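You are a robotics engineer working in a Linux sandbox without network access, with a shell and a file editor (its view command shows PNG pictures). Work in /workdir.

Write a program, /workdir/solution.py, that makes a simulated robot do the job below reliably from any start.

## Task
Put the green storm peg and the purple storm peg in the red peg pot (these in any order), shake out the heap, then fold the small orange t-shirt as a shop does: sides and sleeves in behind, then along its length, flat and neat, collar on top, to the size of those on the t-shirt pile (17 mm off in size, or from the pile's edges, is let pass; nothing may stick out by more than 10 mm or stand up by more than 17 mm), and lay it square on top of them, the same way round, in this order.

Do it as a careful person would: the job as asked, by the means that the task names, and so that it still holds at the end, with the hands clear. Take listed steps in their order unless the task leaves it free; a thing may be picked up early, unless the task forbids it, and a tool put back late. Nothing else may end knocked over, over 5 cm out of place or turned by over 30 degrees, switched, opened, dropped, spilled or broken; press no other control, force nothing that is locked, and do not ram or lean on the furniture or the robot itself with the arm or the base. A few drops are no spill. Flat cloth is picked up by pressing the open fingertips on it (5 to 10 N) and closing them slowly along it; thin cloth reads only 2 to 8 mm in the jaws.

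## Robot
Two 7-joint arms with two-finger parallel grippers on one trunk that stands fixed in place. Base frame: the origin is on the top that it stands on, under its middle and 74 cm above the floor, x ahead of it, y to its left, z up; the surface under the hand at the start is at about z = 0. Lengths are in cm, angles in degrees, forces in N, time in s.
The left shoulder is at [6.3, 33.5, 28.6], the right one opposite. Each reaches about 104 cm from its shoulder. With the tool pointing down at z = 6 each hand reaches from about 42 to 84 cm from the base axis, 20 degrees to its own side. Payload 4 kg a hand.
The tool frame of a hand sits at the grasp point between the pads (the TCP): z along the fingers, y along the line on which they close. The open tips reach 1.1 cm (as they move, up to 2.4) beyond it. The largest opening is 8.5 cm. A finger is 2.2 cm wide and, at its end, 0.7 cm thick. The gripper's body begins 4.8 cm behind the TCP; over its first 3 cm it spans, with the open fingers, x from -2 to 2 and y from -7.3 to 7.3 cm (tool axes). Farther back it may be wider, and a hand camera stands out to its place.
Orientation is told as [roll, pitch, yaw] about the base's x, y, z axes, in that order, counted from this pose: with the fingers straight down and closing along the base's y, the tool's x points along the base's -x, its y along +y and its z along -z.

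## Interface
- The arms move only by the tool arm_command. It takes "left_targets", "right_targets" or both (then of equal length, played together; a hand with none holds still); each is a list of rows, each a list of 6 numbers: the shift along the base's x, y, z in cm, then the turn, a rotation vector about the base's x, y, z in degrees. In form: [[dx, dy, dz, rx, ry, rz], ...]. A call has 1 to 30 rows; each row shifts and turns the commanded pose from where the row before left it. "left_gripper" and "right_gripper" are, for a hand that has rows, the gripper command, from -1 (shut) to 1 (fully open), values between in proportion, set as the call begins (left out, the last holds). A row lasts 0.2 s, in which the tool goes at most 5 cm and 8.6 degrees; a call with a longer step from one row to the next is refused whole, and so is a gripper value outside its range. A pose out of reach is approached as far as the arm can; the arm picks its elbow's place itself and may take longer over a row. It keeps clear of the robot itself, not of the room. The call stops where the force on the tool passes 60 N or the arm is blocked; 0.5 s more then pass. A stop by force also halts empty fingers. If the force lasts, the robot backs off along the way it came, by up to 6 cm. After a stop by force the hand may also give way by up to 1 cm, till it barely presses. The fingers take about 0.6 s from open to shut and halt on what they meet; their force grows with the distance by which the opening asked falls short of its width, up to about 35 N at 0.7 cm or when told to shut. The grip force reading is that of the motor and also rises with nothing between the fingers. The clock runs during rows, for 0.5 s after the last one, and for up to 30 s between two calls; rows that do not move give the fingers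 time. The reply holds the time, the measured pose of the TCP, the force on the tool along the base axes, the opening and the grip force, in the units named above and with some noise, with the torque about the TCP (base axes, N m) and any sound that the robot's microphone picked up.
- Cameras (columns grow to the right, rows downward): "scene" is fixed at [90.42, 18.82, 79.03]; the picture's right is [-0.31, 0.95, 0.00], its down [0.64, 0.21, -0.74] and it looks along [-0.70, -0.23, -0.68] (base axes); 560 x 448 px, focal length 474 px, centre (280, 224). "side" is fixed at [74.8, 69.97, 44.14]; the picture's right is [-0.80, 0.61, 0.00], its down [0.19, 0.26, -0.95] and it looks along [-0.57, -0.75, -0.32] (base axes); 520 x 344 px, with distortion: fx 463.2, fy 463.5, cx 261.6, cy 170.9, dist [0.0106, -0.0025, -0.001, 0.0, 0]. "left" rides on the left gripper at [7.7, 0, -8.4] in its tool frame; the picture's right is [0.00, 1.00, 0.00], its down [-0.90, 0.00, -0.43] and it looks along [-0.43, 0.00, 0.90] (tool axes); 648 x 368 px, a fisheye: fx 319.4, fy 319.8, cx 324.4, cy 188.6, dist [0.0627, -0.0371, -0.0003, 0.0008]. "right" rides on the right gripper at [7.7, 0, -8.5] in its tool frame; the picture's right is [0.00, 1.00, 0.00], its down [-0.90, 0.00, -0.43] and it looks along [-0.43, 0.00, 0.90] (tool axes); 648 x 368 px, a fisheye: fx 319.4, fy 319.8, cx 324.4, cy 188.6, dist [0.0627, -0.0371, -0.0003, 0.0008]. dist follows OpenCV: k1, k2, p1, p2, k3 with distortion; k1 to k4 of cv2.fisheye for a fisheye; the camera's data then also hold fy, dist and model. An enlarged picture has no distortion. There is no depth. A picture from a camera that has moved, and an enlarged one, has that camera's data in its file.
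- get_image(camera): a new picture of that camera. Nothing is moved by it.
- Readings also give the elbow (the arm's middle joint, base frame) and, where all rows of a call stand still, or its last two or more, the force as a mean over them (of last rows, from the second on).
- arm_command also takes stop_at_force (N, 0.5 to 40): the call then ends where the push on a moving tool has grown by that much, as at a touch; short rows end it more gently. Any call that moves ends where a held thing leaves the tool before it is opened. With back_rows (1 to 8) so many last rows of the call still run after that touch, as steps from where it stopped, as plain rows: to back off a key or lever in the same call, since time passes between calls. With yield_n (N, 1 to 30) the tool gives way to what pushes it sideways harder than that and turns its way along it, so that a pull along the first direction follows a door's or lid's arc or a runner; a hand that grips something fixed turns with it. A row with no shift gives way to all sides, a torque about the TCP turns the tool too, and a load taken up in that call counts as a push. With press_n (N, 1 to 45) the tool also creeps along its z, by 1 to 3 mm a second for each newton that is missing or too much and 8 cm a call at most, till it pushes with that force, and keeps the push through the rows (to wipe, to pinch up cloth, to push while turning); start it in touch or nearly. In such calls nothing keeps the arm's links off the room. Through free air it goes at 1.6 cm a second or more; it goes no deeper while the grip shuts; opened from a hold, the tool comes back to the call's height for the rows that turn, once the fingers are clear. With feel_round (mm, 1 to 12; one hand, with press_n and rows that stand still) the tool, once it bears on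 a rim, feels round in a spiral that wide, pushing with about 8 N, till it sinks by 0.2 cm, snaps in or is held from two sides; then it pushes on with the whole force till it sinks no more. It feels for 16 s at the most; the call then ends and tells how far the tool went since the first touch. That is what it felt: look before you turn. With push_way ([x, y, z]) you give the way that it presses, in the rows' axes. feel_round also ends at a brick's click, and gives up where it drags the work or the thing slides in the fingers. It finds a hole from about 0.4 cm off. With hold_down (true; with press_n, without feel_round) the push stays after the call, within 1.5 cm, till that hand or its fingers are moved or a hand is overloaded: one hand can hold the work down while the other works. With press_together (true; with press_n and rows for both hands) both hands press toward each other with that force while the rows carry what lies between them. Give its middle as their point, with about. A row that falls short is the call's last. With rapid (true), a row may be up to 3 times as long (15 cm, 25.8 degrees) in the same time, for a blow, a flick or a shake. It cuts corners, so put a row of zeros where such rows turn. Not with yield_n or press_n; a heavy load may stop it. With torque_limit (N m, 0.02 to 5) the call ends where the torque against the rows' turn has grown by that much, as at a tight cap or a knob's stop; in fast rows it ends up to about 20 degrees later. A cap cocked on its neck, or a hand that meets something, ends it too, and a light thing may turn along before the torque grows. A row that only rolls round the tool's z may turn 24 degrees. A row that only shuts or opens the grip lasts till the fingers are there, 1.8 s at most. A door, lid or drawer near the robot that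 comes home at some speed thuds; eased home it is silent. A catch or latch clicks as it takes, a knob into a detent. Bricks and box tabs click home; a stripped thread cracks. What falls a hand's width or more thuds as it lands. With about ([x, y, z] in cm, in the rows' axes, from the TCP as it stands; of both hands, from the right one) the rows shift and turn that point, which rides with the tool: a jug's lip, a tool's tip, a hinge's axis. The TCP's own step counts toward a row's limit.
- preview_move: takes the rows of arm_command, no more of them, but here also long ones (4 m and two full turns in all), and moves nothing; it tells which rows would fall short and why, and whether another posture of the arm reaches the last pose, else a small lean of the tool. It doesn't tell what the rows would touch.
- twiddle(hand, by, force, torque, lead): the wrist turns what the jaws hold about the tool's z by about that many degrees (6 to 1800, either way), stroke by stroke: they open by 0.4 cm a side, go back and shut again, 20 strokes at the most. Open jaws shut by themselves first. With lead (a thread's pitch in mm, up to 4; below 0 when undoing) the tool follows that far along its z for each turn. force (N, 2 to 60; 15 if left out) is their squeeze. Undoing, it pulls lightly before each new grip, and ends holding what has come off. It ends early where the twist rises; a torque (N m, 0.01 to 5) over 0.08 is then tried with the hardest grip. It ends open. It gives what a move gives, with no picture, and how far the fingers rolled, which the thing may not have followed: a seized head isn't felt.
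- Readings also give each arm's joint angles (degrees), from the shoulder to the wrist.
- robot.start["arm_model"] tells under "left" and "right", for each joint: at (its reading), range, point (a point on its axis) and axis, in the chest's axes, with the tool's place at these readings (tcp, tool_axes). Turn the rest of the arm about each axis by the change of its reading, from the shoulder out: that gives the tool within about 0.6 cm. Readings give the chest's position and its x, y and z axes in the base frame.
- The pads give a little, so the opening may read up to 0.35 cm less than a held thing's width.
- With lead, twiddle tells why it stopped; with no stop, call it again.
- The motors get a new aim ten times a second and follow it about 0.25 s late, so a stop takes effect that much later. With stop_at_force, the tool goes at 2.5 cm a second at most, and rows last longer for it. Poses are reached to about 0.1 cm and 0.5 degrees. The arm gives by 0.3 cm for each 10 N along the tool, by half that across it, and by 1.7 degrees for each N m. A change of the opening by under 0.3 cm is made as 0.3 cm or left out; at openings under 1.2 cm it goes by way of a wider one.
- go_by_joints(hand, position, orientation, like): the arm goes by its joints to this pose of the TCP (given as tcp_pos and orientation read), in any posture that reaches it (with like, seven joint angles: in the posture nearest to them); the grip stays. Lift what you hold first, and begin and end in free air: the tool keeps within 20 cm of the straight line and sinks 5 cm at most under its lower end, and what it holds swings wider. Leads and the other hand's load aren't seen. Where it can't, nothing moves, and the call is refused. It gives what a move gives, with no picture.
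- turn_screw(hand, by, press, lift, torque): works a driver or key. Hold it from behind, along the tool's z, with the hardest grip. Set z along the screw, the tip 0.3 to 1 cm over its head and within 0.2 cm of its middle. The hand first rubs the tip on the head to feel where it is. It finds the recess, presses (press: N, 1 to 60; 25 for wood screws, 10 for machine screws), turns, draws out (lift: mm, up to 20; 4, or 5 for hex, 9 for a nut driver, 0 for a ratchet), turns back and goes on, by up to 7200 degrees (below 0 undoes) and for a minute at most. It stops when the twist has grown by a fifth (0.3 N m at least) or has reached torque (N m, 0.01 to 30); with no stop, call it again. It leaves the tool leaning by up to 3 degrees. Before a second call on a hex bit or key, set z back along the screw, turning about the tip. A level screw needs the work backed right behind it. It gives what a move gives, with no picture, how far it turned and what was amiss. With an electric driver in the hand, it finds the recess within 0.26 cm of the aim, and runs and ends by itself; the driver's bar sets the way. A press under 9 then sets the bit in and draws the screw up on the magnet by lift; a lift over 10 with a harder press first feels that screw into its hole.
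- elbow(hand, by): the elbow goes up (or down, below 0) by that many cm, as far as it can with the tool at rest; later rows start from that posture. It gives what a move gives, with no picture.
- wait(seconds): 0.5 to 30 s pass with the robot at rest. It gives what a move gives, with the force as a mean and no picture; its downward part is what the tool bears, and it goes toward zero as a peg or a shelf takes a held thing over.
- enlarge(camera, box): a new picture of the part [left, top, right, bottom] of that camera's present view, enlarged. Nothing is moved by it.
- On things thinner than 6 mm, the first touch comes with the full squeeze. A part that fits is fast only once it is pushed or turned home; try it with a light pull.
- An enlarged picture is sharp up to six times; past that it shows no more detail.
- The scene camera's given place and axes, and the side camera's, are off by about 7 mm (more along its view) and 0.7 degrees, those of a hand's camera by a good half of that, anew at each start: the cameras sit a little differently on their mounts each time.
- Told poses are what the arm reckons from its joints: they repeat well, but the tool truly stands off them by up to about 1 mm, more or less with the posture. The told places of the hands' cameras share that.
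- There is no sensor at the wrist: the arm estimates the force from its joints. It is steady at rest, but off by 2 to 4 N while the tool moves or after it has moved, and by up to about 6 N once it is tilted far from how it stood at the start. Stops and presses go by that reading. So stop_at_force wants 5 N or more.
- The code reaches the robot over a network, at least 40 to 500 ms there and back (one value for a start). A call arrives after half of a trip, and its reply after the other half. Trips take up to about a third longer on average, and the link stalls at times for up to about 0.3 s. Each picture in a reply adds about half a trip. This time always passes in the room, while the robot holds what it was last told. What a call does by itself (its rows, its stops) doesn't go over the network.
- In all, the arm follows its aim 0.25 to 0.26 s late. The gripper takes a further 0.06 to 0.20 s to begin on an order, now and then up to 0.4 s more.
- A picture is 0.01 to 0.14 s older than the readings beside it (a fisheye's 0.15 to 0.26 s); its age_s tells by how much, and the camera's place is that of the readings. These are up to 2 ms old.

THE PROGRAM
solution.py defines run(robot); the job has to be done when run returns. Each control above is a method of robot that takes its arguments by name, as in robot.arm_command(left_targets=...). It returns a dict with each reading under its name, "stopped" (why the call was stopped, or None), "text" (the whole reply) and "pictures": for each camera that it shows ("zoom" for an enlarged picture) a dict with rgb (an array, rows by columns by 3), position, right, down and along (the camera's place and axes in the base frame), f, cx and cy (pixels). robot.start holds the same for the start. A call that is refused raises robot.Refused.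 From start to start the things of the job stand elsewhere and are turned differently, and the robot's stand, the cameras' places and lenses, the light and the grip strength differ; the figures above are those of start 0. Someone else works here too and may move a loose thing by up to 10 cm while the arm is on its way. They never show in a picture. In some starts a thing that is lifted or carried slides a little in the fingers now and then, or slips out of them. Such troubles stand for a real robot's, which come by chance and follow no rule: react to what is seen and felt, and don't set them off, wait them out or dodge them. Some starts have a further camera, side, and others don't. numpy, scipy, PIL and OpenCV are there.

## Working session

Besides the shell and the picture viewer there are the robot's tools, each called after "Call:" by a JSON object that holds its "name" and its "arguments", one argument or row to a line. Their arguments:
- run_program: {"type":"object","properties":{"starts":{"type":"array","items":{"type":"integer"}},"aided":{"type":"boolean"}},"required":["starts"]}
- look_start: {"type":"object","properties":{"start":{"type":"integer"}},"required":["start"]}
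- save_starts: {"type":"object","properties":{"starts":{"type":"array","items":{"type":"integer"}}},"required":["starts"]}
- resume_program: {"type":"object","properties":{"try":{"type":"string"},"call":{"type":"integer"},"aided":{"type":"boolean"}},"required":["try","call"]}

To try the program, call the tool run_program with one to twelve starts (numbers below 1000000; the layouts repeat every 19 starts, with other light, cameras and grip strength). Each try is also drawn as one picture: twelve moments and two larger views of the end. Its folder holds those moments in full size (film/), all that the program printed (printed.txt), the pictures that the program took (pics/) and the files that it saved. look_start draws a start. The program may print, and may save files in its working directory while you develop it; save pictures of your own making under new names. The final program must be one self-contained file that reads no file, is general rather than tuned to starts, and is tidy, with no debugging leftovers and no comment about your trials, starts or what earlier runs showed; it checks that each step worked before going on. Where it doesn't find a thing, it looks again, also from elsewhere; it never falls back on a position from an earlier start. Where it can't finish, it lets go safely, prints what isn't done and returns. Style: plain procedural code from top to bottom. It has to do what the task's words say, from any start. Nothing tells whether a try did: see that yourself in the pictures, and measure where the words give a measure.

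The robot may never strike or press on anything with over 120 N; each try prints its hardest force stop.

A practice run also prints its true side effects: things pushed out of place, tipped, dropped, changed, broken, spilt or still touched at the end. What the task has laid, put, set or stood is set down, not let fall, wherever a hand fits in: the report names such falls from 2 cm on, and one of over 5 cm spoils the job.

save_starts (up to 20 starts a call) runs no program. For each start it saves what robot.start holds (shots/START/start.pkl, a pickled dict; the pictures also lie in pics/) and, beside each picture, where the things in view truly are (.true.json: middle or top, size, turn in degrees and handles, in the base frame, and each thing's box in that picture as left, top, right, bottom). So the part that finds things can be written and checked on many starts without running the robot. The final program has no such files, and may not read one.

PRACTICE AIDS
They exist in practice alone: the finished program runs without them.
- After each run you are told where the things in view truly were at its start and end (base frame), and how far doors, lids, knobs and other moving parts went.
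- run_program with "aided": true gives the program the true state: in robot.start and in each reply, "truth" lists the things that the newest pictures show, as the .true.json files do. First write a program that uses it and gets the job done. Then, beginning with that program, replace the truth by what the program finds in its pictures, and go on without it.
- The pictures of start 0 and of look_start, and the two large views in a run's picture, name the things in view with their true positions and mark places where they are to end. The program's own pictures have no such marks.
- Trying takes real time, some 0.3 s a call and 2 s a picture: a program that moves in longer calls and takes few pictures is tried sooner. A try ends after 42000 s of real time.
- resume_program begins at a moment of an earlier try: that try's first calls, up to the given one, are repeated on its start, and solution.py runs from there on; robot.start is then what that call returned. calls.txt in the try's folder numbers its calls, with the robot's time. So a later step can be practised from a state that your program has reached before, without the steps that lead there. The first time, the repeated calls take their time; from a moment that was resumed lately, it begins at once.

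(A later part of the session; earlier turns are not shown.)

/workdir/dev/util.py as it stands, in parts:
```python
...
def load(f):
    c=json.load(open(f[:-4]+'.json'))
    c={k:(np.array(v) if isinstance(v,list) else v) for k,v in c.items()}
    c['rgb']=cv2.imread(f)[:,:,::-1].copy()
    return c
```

```bash
cd /workdir/runs; ls | grep 019; for s in 573 578 570 582 596 598 603 594 618 610 624 626; do echo "=== $s"; grep -E "JUDGE|not right|Trying again|END|missed|^folded|^ends|left out|^fit|^strip|^hang" 019_start$s/log.txt | cut -c1-260; done
```

```text
019_start570
019_start573
019_start578
019_start582
019_start594
019_start596
019_start598
019_start603
019_start610
019_start618
019_start624
019_start626
=== 573
left out []
fit (54.7+5.4j) -0.2 area 1432.0 miss [0.4 0.9 1.8 4.6]
fit (54.5-0.1j) 0.8 miss [0.2 0.3 0.4 0.8]
strip [9.5 9.6] [9.3 9. ] length 44.4 19.2 (-43.1+7j) (-42.1-6.4j) 42.9 42.2
folded (41.4-0.6j) 0.0 23.7 19.8 pile (28.2+48.2j) -176.0 22.6 18.8
ends 10.8 10.9 hem 7.3 7.5 by lengths 9.1 8.4 bite 5.9 7.5 7.7
hang 17.3 end (21.7+47.8j) lean -8.6
JUDGE beyond [ 0.1 -1.3 -0.3  0.9] size [-1.2  0.6] skew 2.8 out [0.5 0.1 0.2] notch 1.3 collar [ 9.7  9.9  9.8 10.7 10.2  9.7  9.4  9.3  9.3  9.8  9.8  9.5  9.1] top 3.7 2.2 print 36.8 (-5.5-0.5j)
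JUDGE beyond [ 0.6 -1.2 -0.3  0.9] size [-0.6  0.6] skew 1.8 out [0.3 0.1 0.2] notch 1.7 collar [ 9.4  9.8  9.9 11.  10.5  9.8  9.4  9.1  9.   9.5  9.6  9.1  8.9] top 3.2 2.1 print 35.6 (-5.3-0.7j)
JUDGE beyond [ 0.6 -1.2 -0.3  0.9] size [-0.6  0.6] skew 1.4 out [0.3 0.1 0.2] notch 1.7 collar [ 9.5  9.8 10.  11.  10.5  9.9  9.4  9.1  9.1  9.4  9.9  9.3  8.9] top 2.8 2.0 print 35.3 (-5.3-0.8j)
END []
=== 578
left out []
missed left
fit (55.2+5.1j) 0.1 area 1492.0 miss [0.4 0.9 1.3 1.6]
fit (55-0.2j) -0.1 miss [0.2 0.2 0.4 0.4]
strip [8.9 9. ] [8.9 9. ] length 44.0 18.2 (-42.8+6.4j) (-42.3-6.4j) 42.7 43.0
folded (41.1+0.5j) 0.0 23.7 19.1 pile (30.7+53.4j) -148.1 22.3 18.6
ends 10.8 11.4 hem 7.9 6.8 by lengths 9.1 8.7 bite 6.1 8.3 7.2
hang 17.4 end (25+49.8j) lean 0.0
JUDGE beyond [-0.5 -1.4  0.3 -0.3] size [-1.8 -0. ] skew -2.0 out [0.2 0.3 0.1] notch 1.2 collar [ 9.3 10.1 10.3 10.  10.6  9.6  9.4  9.3  9.3  9.3  9.5  9.7  8.3] top 4.8 2.5 print 40.9 (-4.7+1.2j)
JUDGE beyond [ 0.4 -1.1  0.2 -0.3] size [-0.6 -0.1] skew -1.6 out [0.3 0.3 0.1] notch 1.3 collar [ 9.   9.6  9.6 10.1 10.5  9.7  9.6  9.6 10.  10.1 10.9 10.   8. ] top 2.9 2.3 print 38.5 (-5.1+1.2j)
END []
=== 570
left out []
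fit (57+2.2j) -0.7 area 1439.4 miss [0.3 0.6 1.2 1.3]
fit (56.7+1.9j) -0.8 miss [0.1 0.2 0.4 0.4]
strip [9.2 9.3] [9.4 8.7] length 43.0 18.9 (-41.8+6.7j) (-41.8-6.1j) 41.3 42.3
folded (43.6+2.4j) 0.2 22.7 19.8 pile (37.5+47.1j) 177.0 22.6 18.7
ends 10.1 11.0 hem 7.9 7.9 by lengths 8.7 9.4 bite 5.0 7.7 7.7
hang 17.2 end (31.2+47.5j) lean 0.0
JUDGE beyond [-1.9  0.3 -0.4  1. ] size [-1.6  0.7] skew -1.9 out [0.1 0.4 0.1] notch 1.4 collar [ 6.   9.7  9.7 10.3 10.6  9.7  9.2  9.   9.6  9.6 10.5 10.1  9.1] top 4.0 2.5 print 0.0 (6.8-8.2j)
JUDGE beyond [-2.3  0.6 -0.5  1.3] size [-1.7  0.9] skew -2.8 out [0.1 0.4 0.1] notch 1.5 collar [ 6.8 10.1 10.1 10.6 10.7  9.8  9.4  9.1  9.8  9.7 10.2 10.   8.8] top 3.3 2.4 print 0.0 (6.6-8.8j)
JUDGE beyond [-2.2  0.5 -0.5  1.3] size [-1.7  0.9] skew -2.9 out [0.1 0.4 0.2] notch 1.4 collar [ 7.  10.  10.2 10.5 10.4  9.7  9.3  9.   9.7  9.6 10.1 10.1  8.8] top 2.6 2.1 print 0.0 (7.5-7.9j)
The shirt is not right: it is not of the pile's size; it is not square on the pile; its front is not on top
Trying again: the shirt's neck does not show
Trying again: the shirt lies on its back
fit (47.9+9.9j) 3.7 area 659.7 miss [ 7.3 11.6 12.9 14.6]
Trying again: the shirt's neck does not show
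Trying again: the shirt's neck does not show
The shirt is not right: the shirt would not lie flat
END ['the shirt would not lie flat']
=== 582
left out []
fit (58.8-0.7j) -0.2 area 1449.0 miss [0.3 0.7 1.2 2.3]
fit (58.7-0.8j) 0.4 miss [0.1 0.2 0.4 0.7]
strip [8.8 8.2] [8.9 8.9] length 43.4 17.8 (-42.2+5.6j) (-41.9-6.3j) 41.9 42.9
folded (45.5-0.2j) 1.3 22.7 18.6 pile (36.4+42.9j) -174.5 22.4 18.6
ends 10.0 11.0 hem 8.6 8.6 by lengths 9.4 9.5 bite 5.0 8.4 8.4
hang 17.8 end (29.3+42.2j) lean 0.0
JUDGE beyond [-1.2 -1.   0.   0.1] size [-2.2  0.1] skew 0.0 out [0.  0.2 0.1] notch 0.6 collar [ 8.6  9.7  9.8 10.  10.2  9.7  9.6  9.8  9.9  9.8  9.9  9.6  9.2] top 3.7 2.5 print 0.0 0
JUDGE beyond [-1.2 -0.7 -0.2  0.4] size [-1.9  0.2] skew 0.0 out [0.1 0.3 0. ] notch 0.7 collar [ 8.6  9.7  9.8 10.  10.4  9.8  9.8  9.9 10.  10.  10.   9.7  9.1] top 3.0 2.4 print 0.0 0
The shirt is not right: it is not of the pile's size; its front is not on top
Trying again: the shirt lies on its back
fit (58.9+4.7j) -2.8 area 1224.9 miss [1.7 4.2 6.1 7.1]
fit (58.8-1.2j) -1.2 area 1488.6 miss [0.4 0.9 1.1 1.4]
fit (58.6-1.5j) -0.8 miss [0.2 0.3 0.4 0.5]
strip [8.8 8.9] [8.9 8.7] length 43.9 18.1 (-42.7+6.3j) (-42.3-6.1j) 42.3 43.2
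folded (45.5-0.7j) -4.2 22.9 18.9 pile (36.1+41.7j) -178.7 22.3 18.7
ends 10.0 10.9 hem 6.9 8.5 by lengths 9.5 10.6 bite 5.2 6.8 8.4
missed right
hang 17.6 end (29.1+41.6j) lean 0.0
JUDGE beyond [ 1.6 -1.7  1.2 -0.7] size [-0.   0.6] skew -7.8 out [0.4 0.2 0.6] notch 1.4 collar [ 7.   7.4  7.9  7.9  8.5  9.1  9.8 10.7 11.  10.4 10.2 10.   9.5] top 4.0 2.8 print 0.0 (7.2-6.7j)
JUDGE beyond [ 1.4 -1.6  1.4 -0.4] size [-0.1  1.1] skew -12.8 out [1.4 0.1 0.6] notch 1.4 collar [ 7.2  8.   9.3  9.2  9.   9.1  9.3  9.8 10.5 10.6  9.8  9.7  9.3] top 3.4 2.4 print 35.0 (-4.9+2.3j)
JUDGE beyond [ 1.5 -1.5  1.3 -0.1] size [0.1 1.3] skew -14.3 out [1.5 0.1 0.5] notch 1.5 collar [ 7.   8.1  9.4  9.3  9.1  9.   9.2  9.6 10.2 10.7  9.7  9.5  9.2] top 3.1 2.2 print 35.2 (-5+2.3j)
The shirt is not right: it is not square on the pile; something sticks out
END ['it is not square on the pile', 'something sticks out']
=== 596
left out []
fit (55.5+1.7j) -0.3 area 1478.4 miss [0.6 1.2 1.8 3. ]
fit (55.5+2j) -0.8 area 1470.4 miss [0.5 1.1 1.8 4.6]
fit (55.5+1.8j) 0.0 area 1481.0 miss [0.8 1.2 2.3 4.3]
fit (56.2+2.3j) 1.4 area 1503.8 miss [0.5 1.5 2.  2.2]
fit (55.6+4.1j) 1.6 area 1462.6 miss [0.5 0.9 1.2 1.5]
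fit (55+0j) 1.1 miss [0.3 0.5 0.6 0.8]
strip [9.3 9.3] [9.2 9.2] length 44.2 19.0 (-42.1+6.7j) (-43-6.6j) 42.3 43.2
folded (41.8+0.3j) 0.0 23.0 19.2 pile (30.7+49.7j) 180.0 22.6 18.6
ends 10.5 10.3 hem 7.5 8.0 by lengths 8.8 10.6 bite 5.1 7.3 7.8
hang 17.6 end (23.9+49.7j) lean -5.6
JUDGE beyond [ 1.8 -1.6  2.6 -0.6] size [0.2 2. ] skew -9.5 out [0.1 0.9 0.1] notch 1.4 collar [ 9.5 10.  10.7 10.2  9.9  9.7  9.7 10.3 11.2 10.8 10.3  9.7  5.1] top 4.0 2.4 print 39.4 (-4.1+2.1j)
JUDGE beyond [ 1.6 -1.2  2.4 -0.5] size [0.4 1.9] skew -9.4 out [0.  1.  0.1] notch 1.3 collar [ 9.6 10.5 11.2 10.4 10.1  9.8 10.  10.5 11.3 11.  10.3  9.9  6.4] top 3.0 2.2 print 37.6 (-4.3+2j)
The shirt is not right: it is not of the pile's size; it is not square on the pile; something sticks out
Trying again: the shirt's neck does not show
fit (55.8+1.7j) 0.1 area 1471.1 miss [0.5 0.9 1.4 1.7]
fit (55.7+1.6j) 0.9 miss [0.2 0.3 0.4 0.5]
strip [9.1 9. ] [9.2 9.2] length 44.2 18.5 (-43.1+6.4j) (-42.4-6.6j) 43.3 43.3
folded (42.4+1.8j) -1.0 22.9 19.2 pile (30.7+49.7j) 179.7 22.6 18.6
ends 10.6 11.3 hem 8.2 8.2 by lengths 9.8 10.0 bite 5.2 8.1 8.1
hang 17.9 end (23.6+49.7j) lean -6.1
JUDGE beyond [ 0.1 -1.2  0.4 -0.3] size [-1.1  0.1] skew 0.0 out [0.2 0.3 0.2] notch 0.9 collar [ 9.2  9.5  9.5  9.8  9.8 10.  10.  10.3 10.4 10.6 10.9 10.2  9.9] top 3.7 2.4 print 0.1 (2.6-8.6j)
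JUDGE beyond [-0.3 -1.   0.3 -0.1] size [-1.3  0.2] skew 0.0 out [0.2 0.3 0.1] notch 0.6 collar [ 9.4  9.7  9.8 10.   9.9 10.2 10.2 10.4 10.6 10.7 10.9 10.2 10.2] top 2.9 2.2 print 0.1 (1.4-8.8j)
The shirt is not right: its front is not on top
END ['its front is not on top']
=== 598
left out []
Trying again: the shirt's neck does not show
fit (54.8+2.9j) -0.7 area 1421.0 miss [0.6 0.9 4.  4.9]
fit (54.7+4.3j) -0.9 area 1437.2 miss [0.5 0.9 2.2 4.8]
fit (55.4+3.9j) -1.7 area 1483.4 miss [0.7 1.  1.3 3.8]
fit (54.9-0.2j) 0.3 miss [0.2 0.3 0.4 0.5]
strip [8.8 9.4] [9.2 9.2] length 44.2 18.6 (-43.2+6.8j) (-42.2-6.6j) 43.4 42.5
folded (41.5+0.3j) -0.7 24.1 18.9 pile (32.5+51.1j) -149.1 22.3 18.6
ends 11.7 10.8 hem 8.2 7.8 by lengths 7.9 9.5 bite 5.7 8.3 7.9
hang 17.6 end (26.6+47.5j) lean 7.3
JUDGE beyond [-0.3 -1.7 -0.2  0.1] size [-1.9 -0.1] skew 0.0 out [0.2 0.4 0.1] notch 1.4 collar [ 4.3  9.1  9.   9.   9.2  9.   9.   9.2 10.4  9.8  9.7  8.   7.3] top 4.8 2.6 print 35.6 (-5.7-1.2j)
JUDGE beyond [-0.2 -1.2 -0.1  0.2] size [-1.3  0.1] skew 3.2 out [0.5 0.1 0.1] notch 1.7 collar [ 8.4  8.7  9.   9.1  9.2  9.2  9.1  9.8 10.9 10.3 10.1  8.4  7.3] top 3.3 2.4 print 34.2 (-5.5-0.8j)
JUDGE beyond [-0.5 -1.1  0.   0.1] size [-1.5  0.1] skew 0.0 out [0.4 0.4 0.1] notch 1.3 collar [ 6.   9.2  9.4  9.5  9.5  9.3  9.3  9.2 10.4 10.4  9.9  9.4  7.8] top 3.1 2.3 print 35.6 (-5.6-0.7j)
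The shirt is not right: it is not of the pile's size
Trying again: the shirt lies on its back
Trying again: the shirt's neck does not show
Trying again: the shirt lies too near to other things
missed left
missed left
Trying again: a pinch missed the cloth
The shirt is not right: the shirt would not lie flat
END ['the shirt would not lie flat']
=== 603
left out []
fit (55-0.6j) -0.1 area 1443.5 miss [0.5 0.7 1.3 2.2]
fit (54.8-0.7j) 1.1 miss [0.1 0.2 0.4 0.5]
strip [9.3 9.2] [9.2 9.2] length 44.5 18.7 (-43.3+6.6j) (-42.2-6.6j) 42.8 42.5
folded (41.3-1.1j) -1.1 23.2 19.5 pile (31.7+41.6j) 169.2 22.5 18.7
ends 10.4 11.0 hem 8.6 8.0 by lengths 9.7 8.9 bite 5.0 8.4 7.8
hang 17.7 end (24.9+42.9j) lean -5.9
JUDGE beyond [ 1.1 -1.6  0.7  0.6] size [-0.4  1.2] skew 2.4 out [0.3 0.2 0.2] notch 1.3 collar [ 8.3  9.3 10.  11.1 10.2  9.8  9.6  9.8 10.  11.1 10.8 10.8  7.3] top 4.1 2.2 print 31.7 (-3.8+0.6j)
JUDGE beyond [ 1.  -1.5  0.6  0.5] size [-0.4  1. ] skew 2.6 out [0.3 0.2 0.1] notch 1.3 collar [ 8.8  9.6 10.5 11.  10.   9.8  9.5  9.7 10.  11.  11.  11.   6.9] top 3.1 2.1 print 32.5 (-3.9+0.6j)
JUDGE beyond [ 1.  -1.3  0.8  0.5] size [-0.2  1.2] skew 2.8 out [0.4 0.2 0.1] notch 1.4 collar [ 9.   9.8 10.7 10.9 10.   9.8  9.5  9.8 10.  11.  10.8 10.8  6.9] top 2.8 2.1 print 32.6 (-4.1+0.5j)
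END []
=== 594
left out []
fit (58.2+5.4j) -2.7 area 1442.5 miss [0.4 0.6 0.8 1. ]
fit (57.9-0.1j) -0.1 miss [0.2 0.4 0.5 0.8]
strip [9.5 9.2] [9.3 9. ] length 44.7 19.1 (-43.4+6.6j) (-41.8-6.4j) 43.6 41.7
folded (45+0.1j) -0.9 23.0 19.8 pile (40.1+42.5j) -174.0 22.3 18.6
ends 10.5 10.4 hem 8.8 7.8 by lengths 11.2 9.0 bite 5.0 8.6 7.6
hang 17.8 end (32.9+41.8j) lean 12.0
JUDGE beyond [-1.2 -0.4  0.4  1.5] size [-1.7  1.9] skew 2.7 out [0.3 0.5 0.2] notch 0.9 collar [ 6.1 10.2 10.  10.   9.9  9.4  9.3  9.2  9.   9.7  9.5  9.3  9.2] top 4.0 2.4 print 0.0 (7.3-6.2j)
JUDGE beyond [-1.3 -0.   0.4  1.3] size [-1.4  1.7] skew 3.2 out [0.2 0.3 0.3] notch 0.9 collar [ 7.4 10.3 10.1 10.1  9.9  9.5  9.3  9.1  9.5  9.8  9.6  9.5  9.4] top 2.9 2.1 print 0.0 (6.6-6.8j)
The shirt is not right: it is not of the pile's size; its front is not on top
fit (58.6+8.3j) 1.1 area 1436.2 miss [0.3 0.6 1.  1.4]
fit (57.9-0.2j) 0.5 miss [0.2 0.4 0.5 0.6]
strip [9.3 9.5] [9.1 9.2] length 43.1 19.0 (-41.9+6.9j) (-41.5-6.6j) 42.4 41.4
folded (45.1+0.6j) 0.0 22.4 19.4 pile (40.1+42.6j) -174.3 22.3 18.6
ends 10.5 9.9 hem 7.9 8.7 by lengths 9.3 9.8 bite 5.0 7.7 8.5
hang 17.5 end (33.3+41.9j) lean 12.6
JUDGE beyond [-2.4  1.4  0.5  1.4] size [-1.1  1.9] skew 7.0 out [0.7 0.5 1.3] notch 0.1 collar [9.6 9.9 9.7 9.7 9.4 9.5 9.7 9.9 9.8 9.9 9.9 9.3 6.7] top 6.5 3.0 print 0.3 (-2.5-1.2j)
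The shirt is not right: it is not of the pile's size; it is not square on the pile; something sticks out; something stands up; its front is not on top
END ["it is not of the pile's size", 'it is not square on the pile', 'something sticks out', 'something stands up', 'its front is not on top']
=== 618
left out []
fit (55.4-0.3j) 0.7 area 1473.4 miss [0.4 0.9 1.2 1.7]
fit (55.1-0.6j) 1.6 miss [0.2 0.3 0.3 0.4]
strip [9.4 9.1] [9.1 9.5] length 44.4 18.8 (-43.2+6.5j) (-42.3-6.9j) 42.8 43.0
folded (41.8-0.1j) 0.0 23.2 19.6 pile (28.8+45.4j) -163.4 22.6 18.7
ends 10.2 10.8 hem 5.8 8.1 by lengths 9.6 10.1 bite 5.8 5.7 8.0
hang 17.1 end (22.7+43.6j) lean -3.6
JUDGE beyond [-0.1 -1.2 -0.2 -0.5] size [-1.3 -0.6] skew -0.4 out [0.1 0.7 0.1] notch 1.5 collar [ 5.4  9.2  9.6  9.4  9.5  9.4  9.4  9.3 10.2 10.8  9.8  9.4  4.7] top 5.0 2.5 print 36.4 (-5.5+0.9j)
JUDGE beyond [-0.  -1.1 -0.2 -0.2] size [-1.1 -0.3] skew -0.4 out [0.2 0.3 0.1] notch 1.7 collar [ 7.9  9.6 10.4 10.   9.7  9.4  9.1  9.1 10.1 10.9 10.   9.5  5.9] top 3.9 2.2 print 35.0 (-5.5+0.8j)
JUDGE beyond [-0.  -1.2 -0.1 -0.1] size [-1.2 -0.1] skew -0.8 out [0.3 0.3 0.1] notch 2.1 collar [ 9.4  9.7 10.   9.6  9.1  8.8  8.5  9.1 10.  10.8 10.   9.6  6.1] top 2.8 2.2 print 34.6 (-5.3+0.9j)
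END []
=== 610
left out []
fit (54.8+7.2j) -0.1 area 1421.8 miss [0.5 0.7 1.2 2.5]
fit (54.7-0.1j) -0.1 miss [0.2 0.3 0.5 0.7]
strip [9. 9.] [9.  8.9] length 44.1 18.2 (-42.8+6.4j) (-42.2-6.3j) 42.5 42.2
folded (41.2-0.9j) -1.7 24.0 18.7 pile (35.7+49.2j) 161.2 22.4 18.3
ends 11.1 11.0 hem 7.5 7.1 by lengths 8.3 8.1 bite 6.0 7.5 7.1
hang 16.8 end (29.9+51.1j) lean 0.0
JUDGE beyond [ 1.3 -1.8  0.2  0.1] size [-0.5  0.2] skew 0.0 out [0.1 0.4 0. ] notch 2.1 collar [ 7.8  9.9  9.8  9.6  9.   8.9  9.   9.8 11.  11.2 10.6 10.4  6.2] top 3.7 2.7 print 39.2 (-3.9+0.8j)
JUDGE beyond [ 1.3 -1.3  0.1 -0. ] size [-0.  0.] skew 0.0 out [0.2 0.1 0.2] notch 2.0 collar [ 7.7 10.2 10.5 10.1  9.4  9.3  9.2  9.6 10.7 11.4 10.6 10.4  5.8] top 2.8 2.1 print 34.0 (-3.8+0.5j)
END []
=== 624
left out []
fit (54.9+6.5j) 0.4 area 1439.6 miss [0.4 0.6 0.9 1.1]
fit (54.7+0.1j) 1.0 miss [0.2 0.3 0.4 0.4]
strip [8.6 9.1] [8.9 9. ] length 43.8 18.1 (-42.6+6.5j) (-41.5-6.4j) 43.0 41.6
folded (40.9-0.1j) -1.1 23.6 18.7 pile (34.4+51j) -172.8 22.5 18.8
ends 11.6 10.7 hem 7.7 8.5 by lengths 8.4 9.7 bite 5.3 7.3 8.1
hang 16.9 end (28.3+50.3j) lean 0.0
JUDGE beyond [-0.7 -0.2 -2.1  1.2] size [-0.8 -0.9] skew 2.0 out [0.7 0.4 0.1] notch 1.9 collar [ 0.   9.4 10.8 10.2  9.6  8.8  9.1  9.8 11.2 10.7  9.9 10.1  1.6] top 4.8 3.1 print 37.3 (-6.4-1.6j)
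JUDGE beyond [-0.7 -0.2 -2.2  1.6] size [-0.8 -0.6] skew 0.0 out [0.4 0.5 0.1] notch 1.8 collar [ 0.   9.5 10.4 10.9  9.7  9.3  9.   9.4 10.3 11.  10.3  9.7  6.9] top 3.8 2.5 print 35.8 (-6.1-1.9j)
JUDGE beyond [-0.8 -0.1 -2.3  1.6] size [-0.8 -0.7] skew 0.0 out [0.5 0.3 0. ] notch 1.7 collar [ 1.2  9.6 10.6 10.5  9.6  9.   9.2  9.5 10.3 11.  10.3  9.6  6.8] top 3.8 2.5 print 35.1 (-6.3-2j)
JUDGE beyond [-0.8  0.1 -2.3  1.7] size [-0.6 -0.6] skew -0.8 out [0.4 0.5 0.1] notch 1.8 collar [ 1.3  9.8 10.6 10.5  9.6  9.1  9.1  9.4 10.2 11.1 10.3  9.6  8.6] top 3.7 2.3 print 35.4 (-6.3-2.1j)
The shirt is not right: it is not square on the pile; something stands up
Trying again: the shirt lies on its back
Trying again: the shirt's neck does not show
fit (55.2+7.8j) 0.3 area 1423.7 miss [0.4 0.7 1.  1.5]
fit (54.6-0.5j) 0.0 miss [0.1 0.3 0.8 1. ]
strip [9.5 9. ] [9.4 8.9] length 43.2 19.0 (-41.6+6.4j) (-42.1-6.3j) 42.4 42.2
folded (41.2+0.5j) -1.4 23.4 20.0 pile (34.4+51j) -172.7 22.5 18.8
ends 10.9 10.5 hem 6.7 7.0 by lengths 8.8 9.5 bite 6.1 6.7 7.0
hang 16.7 end (28.5+50.3j) lean 0.0
JUDGE beyond [ 0.1 -3.   0.4  0.3] size [-2.8  0.7] skew -5.1 out [0.2 0.6 0.5] notch 0.2 collar [6.1 9.2 9.3 9.1 9.3 9.4 9.4 9.5 9.6 9.6 9.6 9.3 8.2] top 4.2 2.4 print 0.0 0
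JUDGE beyond [ 0.  -2.5  0.3  0.3] size [-2.4  0.6] skew -3.3 out [0.2 0.4 0.5] notch 0.4 collar [ 7.1  9.2  9.8  9.3  9.5  9.6  9.7  9.9 10.  10.   9.9  9.8  8.2] top 3.2 2.1 print 0.0 0
JUDGE beyond [ 0.  -2.5  0.3  0.4] size [-2.4  0.7] skew -3.3 out [0.2 0.3 0.4] notch 0.4 collar [ 7.3  9.2  9.7  9.3  9.5  9.6  9.7  9.8 10.  10.  10.   9.7  8.2] top 3.1 2.2 print 0.0 0
The shirt is not right: it is not of the pile's size; it is not square on the pile; its front is not on top
END ["it is not of the pile's size", 'it is not square on the pile', 'its front is not on top']
=== 626
left out []
fit (57.4+1.7j) -0.6 area 1381.5 miss [0.4 0.8 3.6 4.9]
fit (57.8+1.4j) -0.7 area 1429.4 miss [0.6 0.9 3.8 5.4]
fit (58.2+1.8j) 0.1 area 1482.0 miss [0.6 0.9 1.2 1.4]
missed right
fit (56.9+1.6j) -2.3 miss [0.4 0.8 1.7 3.3]
strip [10.   8.5] [7.2 7.5] length 42.4 20.0 (-41.2+5.9j) (-39.4-4.9j) 41.5 38.0
The shirt is not right: a place on the shirt is out of reach
Trying again: the cloth was lost or held up on the way
Trying again: the shirt's neck does not show
Trying again: the shirt's neck does not show
Trying again: the shirt's neck does not show
The shirt is not right: the shirt would not lie flat
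END ['the shirt would not lie flat']
```

```bash
cd /workdir/dev; cat > rv.py <<'E'
import sys,glob,numpy as np,cv2
# rv.py out.png run_start[:idx,...] ...
def tile(f,label):
    d=np.load(f); v=d['view']; z=d['z'].astype(np.float32); q=d['q'].astype(np.float32)
    zc=cv2.applyColorMap(np.uint8(np.clip(z/5,0,1)*255),cv2.COLORMAP_JET); zc[q<0.3]=0
    a=np.ascontiguousarray(v[0][...,::-1]); b=np.ascontiguousarray(v[1][...,::-1])
    if d['base']>1:
        L,W=d['pile'][2].real,d['pile'][3].real
        for im in (a,b,zc): cv2.rectangle(im,(int(150-W*5),int(170-L*5)),(int(150+W*5),int(170+L*5)),(255,255,255),1)
    ims=[np.ascontiguousarray(im[::-1,::-1]) for im in ([a,zc] if MODE==2 else [a] if MODE==1 else [a,b,zc])]
    cv2.putText(ims[0],label,(2,14),0,0.5,(255,255,255),2); cv2.putText(ims[0],label,(2,14),0,0.5,(0,0,0),1)
    return np.hstack(ims)
MODE=int(sys.argv[2]); per={1:6,2:3,3:2}[MODE]
T=[]
for a in sys.argv[3:]:
    r,_,idx=a.partition(':'); r=r.replace('_','_start')
    fs=sorted(glob.glob(f'/workdir/runs/{r}/rel_*.npz'))
    for i in (map(int,idx.split(',')) if idx else range(len(fs))):
        T.append(tile(fs[i],f'{r[9:]} #{i}'))
while len(T)%per: T.append(T[0]*0)
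cv2.imwrite(sys.argv[1],np.vstack([np.hstack(T[i:i+per]) for i in range(0,len(T),per)]))
E
for s in 573 578 570 582 596 598 603 594 618 610 624 626; do echo $s $(ls ../runs/019_start$s/rel_* 2>/dev/null | wc -l) $(ls ../runs/019_start$s/pics | wc -l); done
python3 rv.py /tmp/a.png 2 019_570:0,1,3 019_582:0,1,2 019_594:0,1,2 019_596:0,1,2
```

```text
573 4 128
578 3 124
570 4 230
582 7 246
596 6 276
598 4 246
603 4 128
594 5 196
618 4 136
610 3 124
624 9 258
626 0 196
```

View /tmp/a.png

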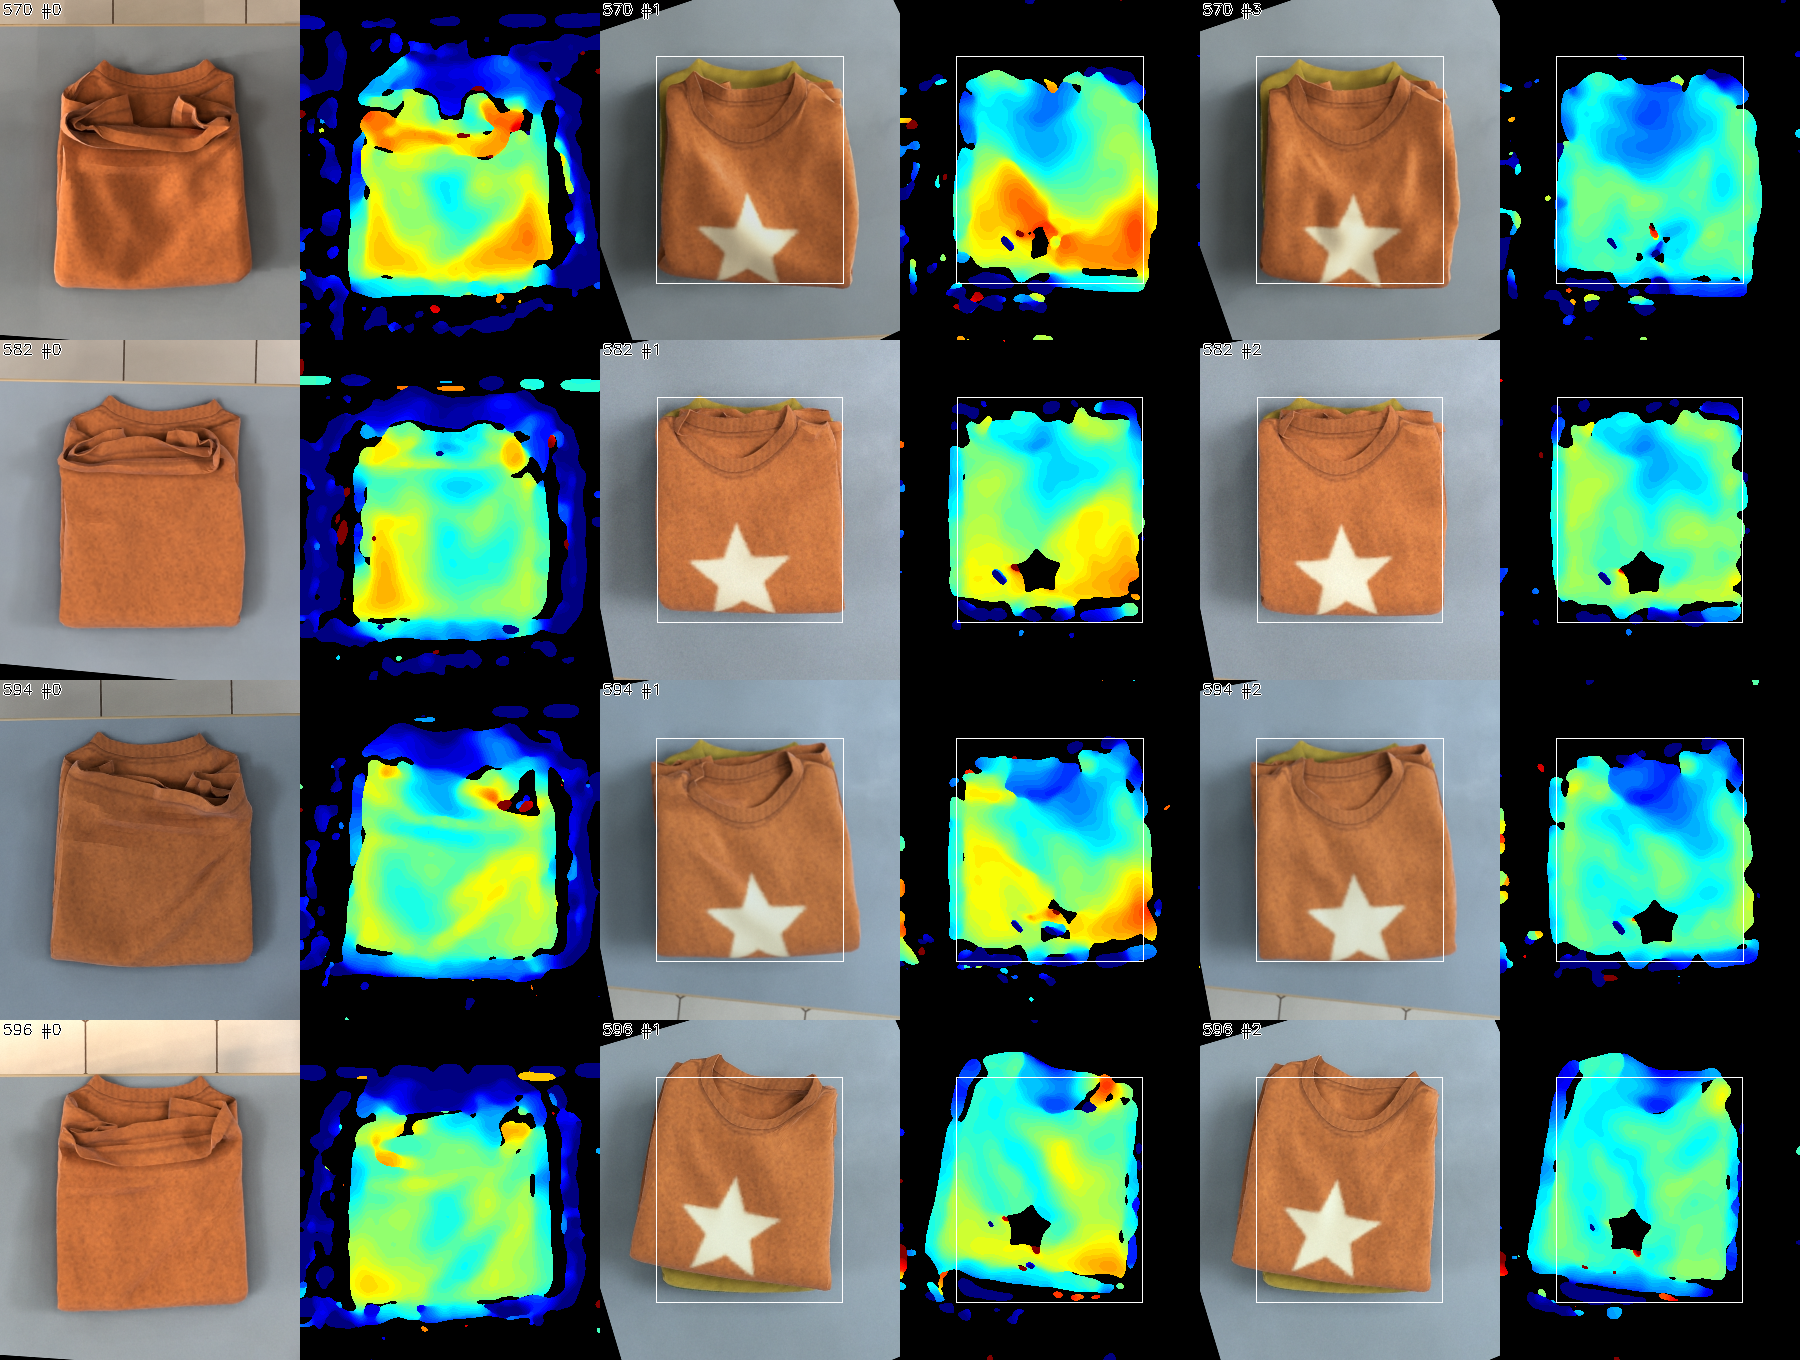

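```bash
cd /workdir/dev; python3 rv.py /tmp/a.png 2 019_573:0,1,3 019_578:0,1,2 019_603:0,1,3 019_618:0,1,3;  python3 rv.py /tmp/b.png 2 019_610:0,1,2 019_598:0,1,3 019_624:0,1,4 019_624:5,6,8; python3 rv.py /tmp/c.png 2 019_582:3,4,6 019_596:3,4,5 019_594:3,4
```

```text
(no output)
```

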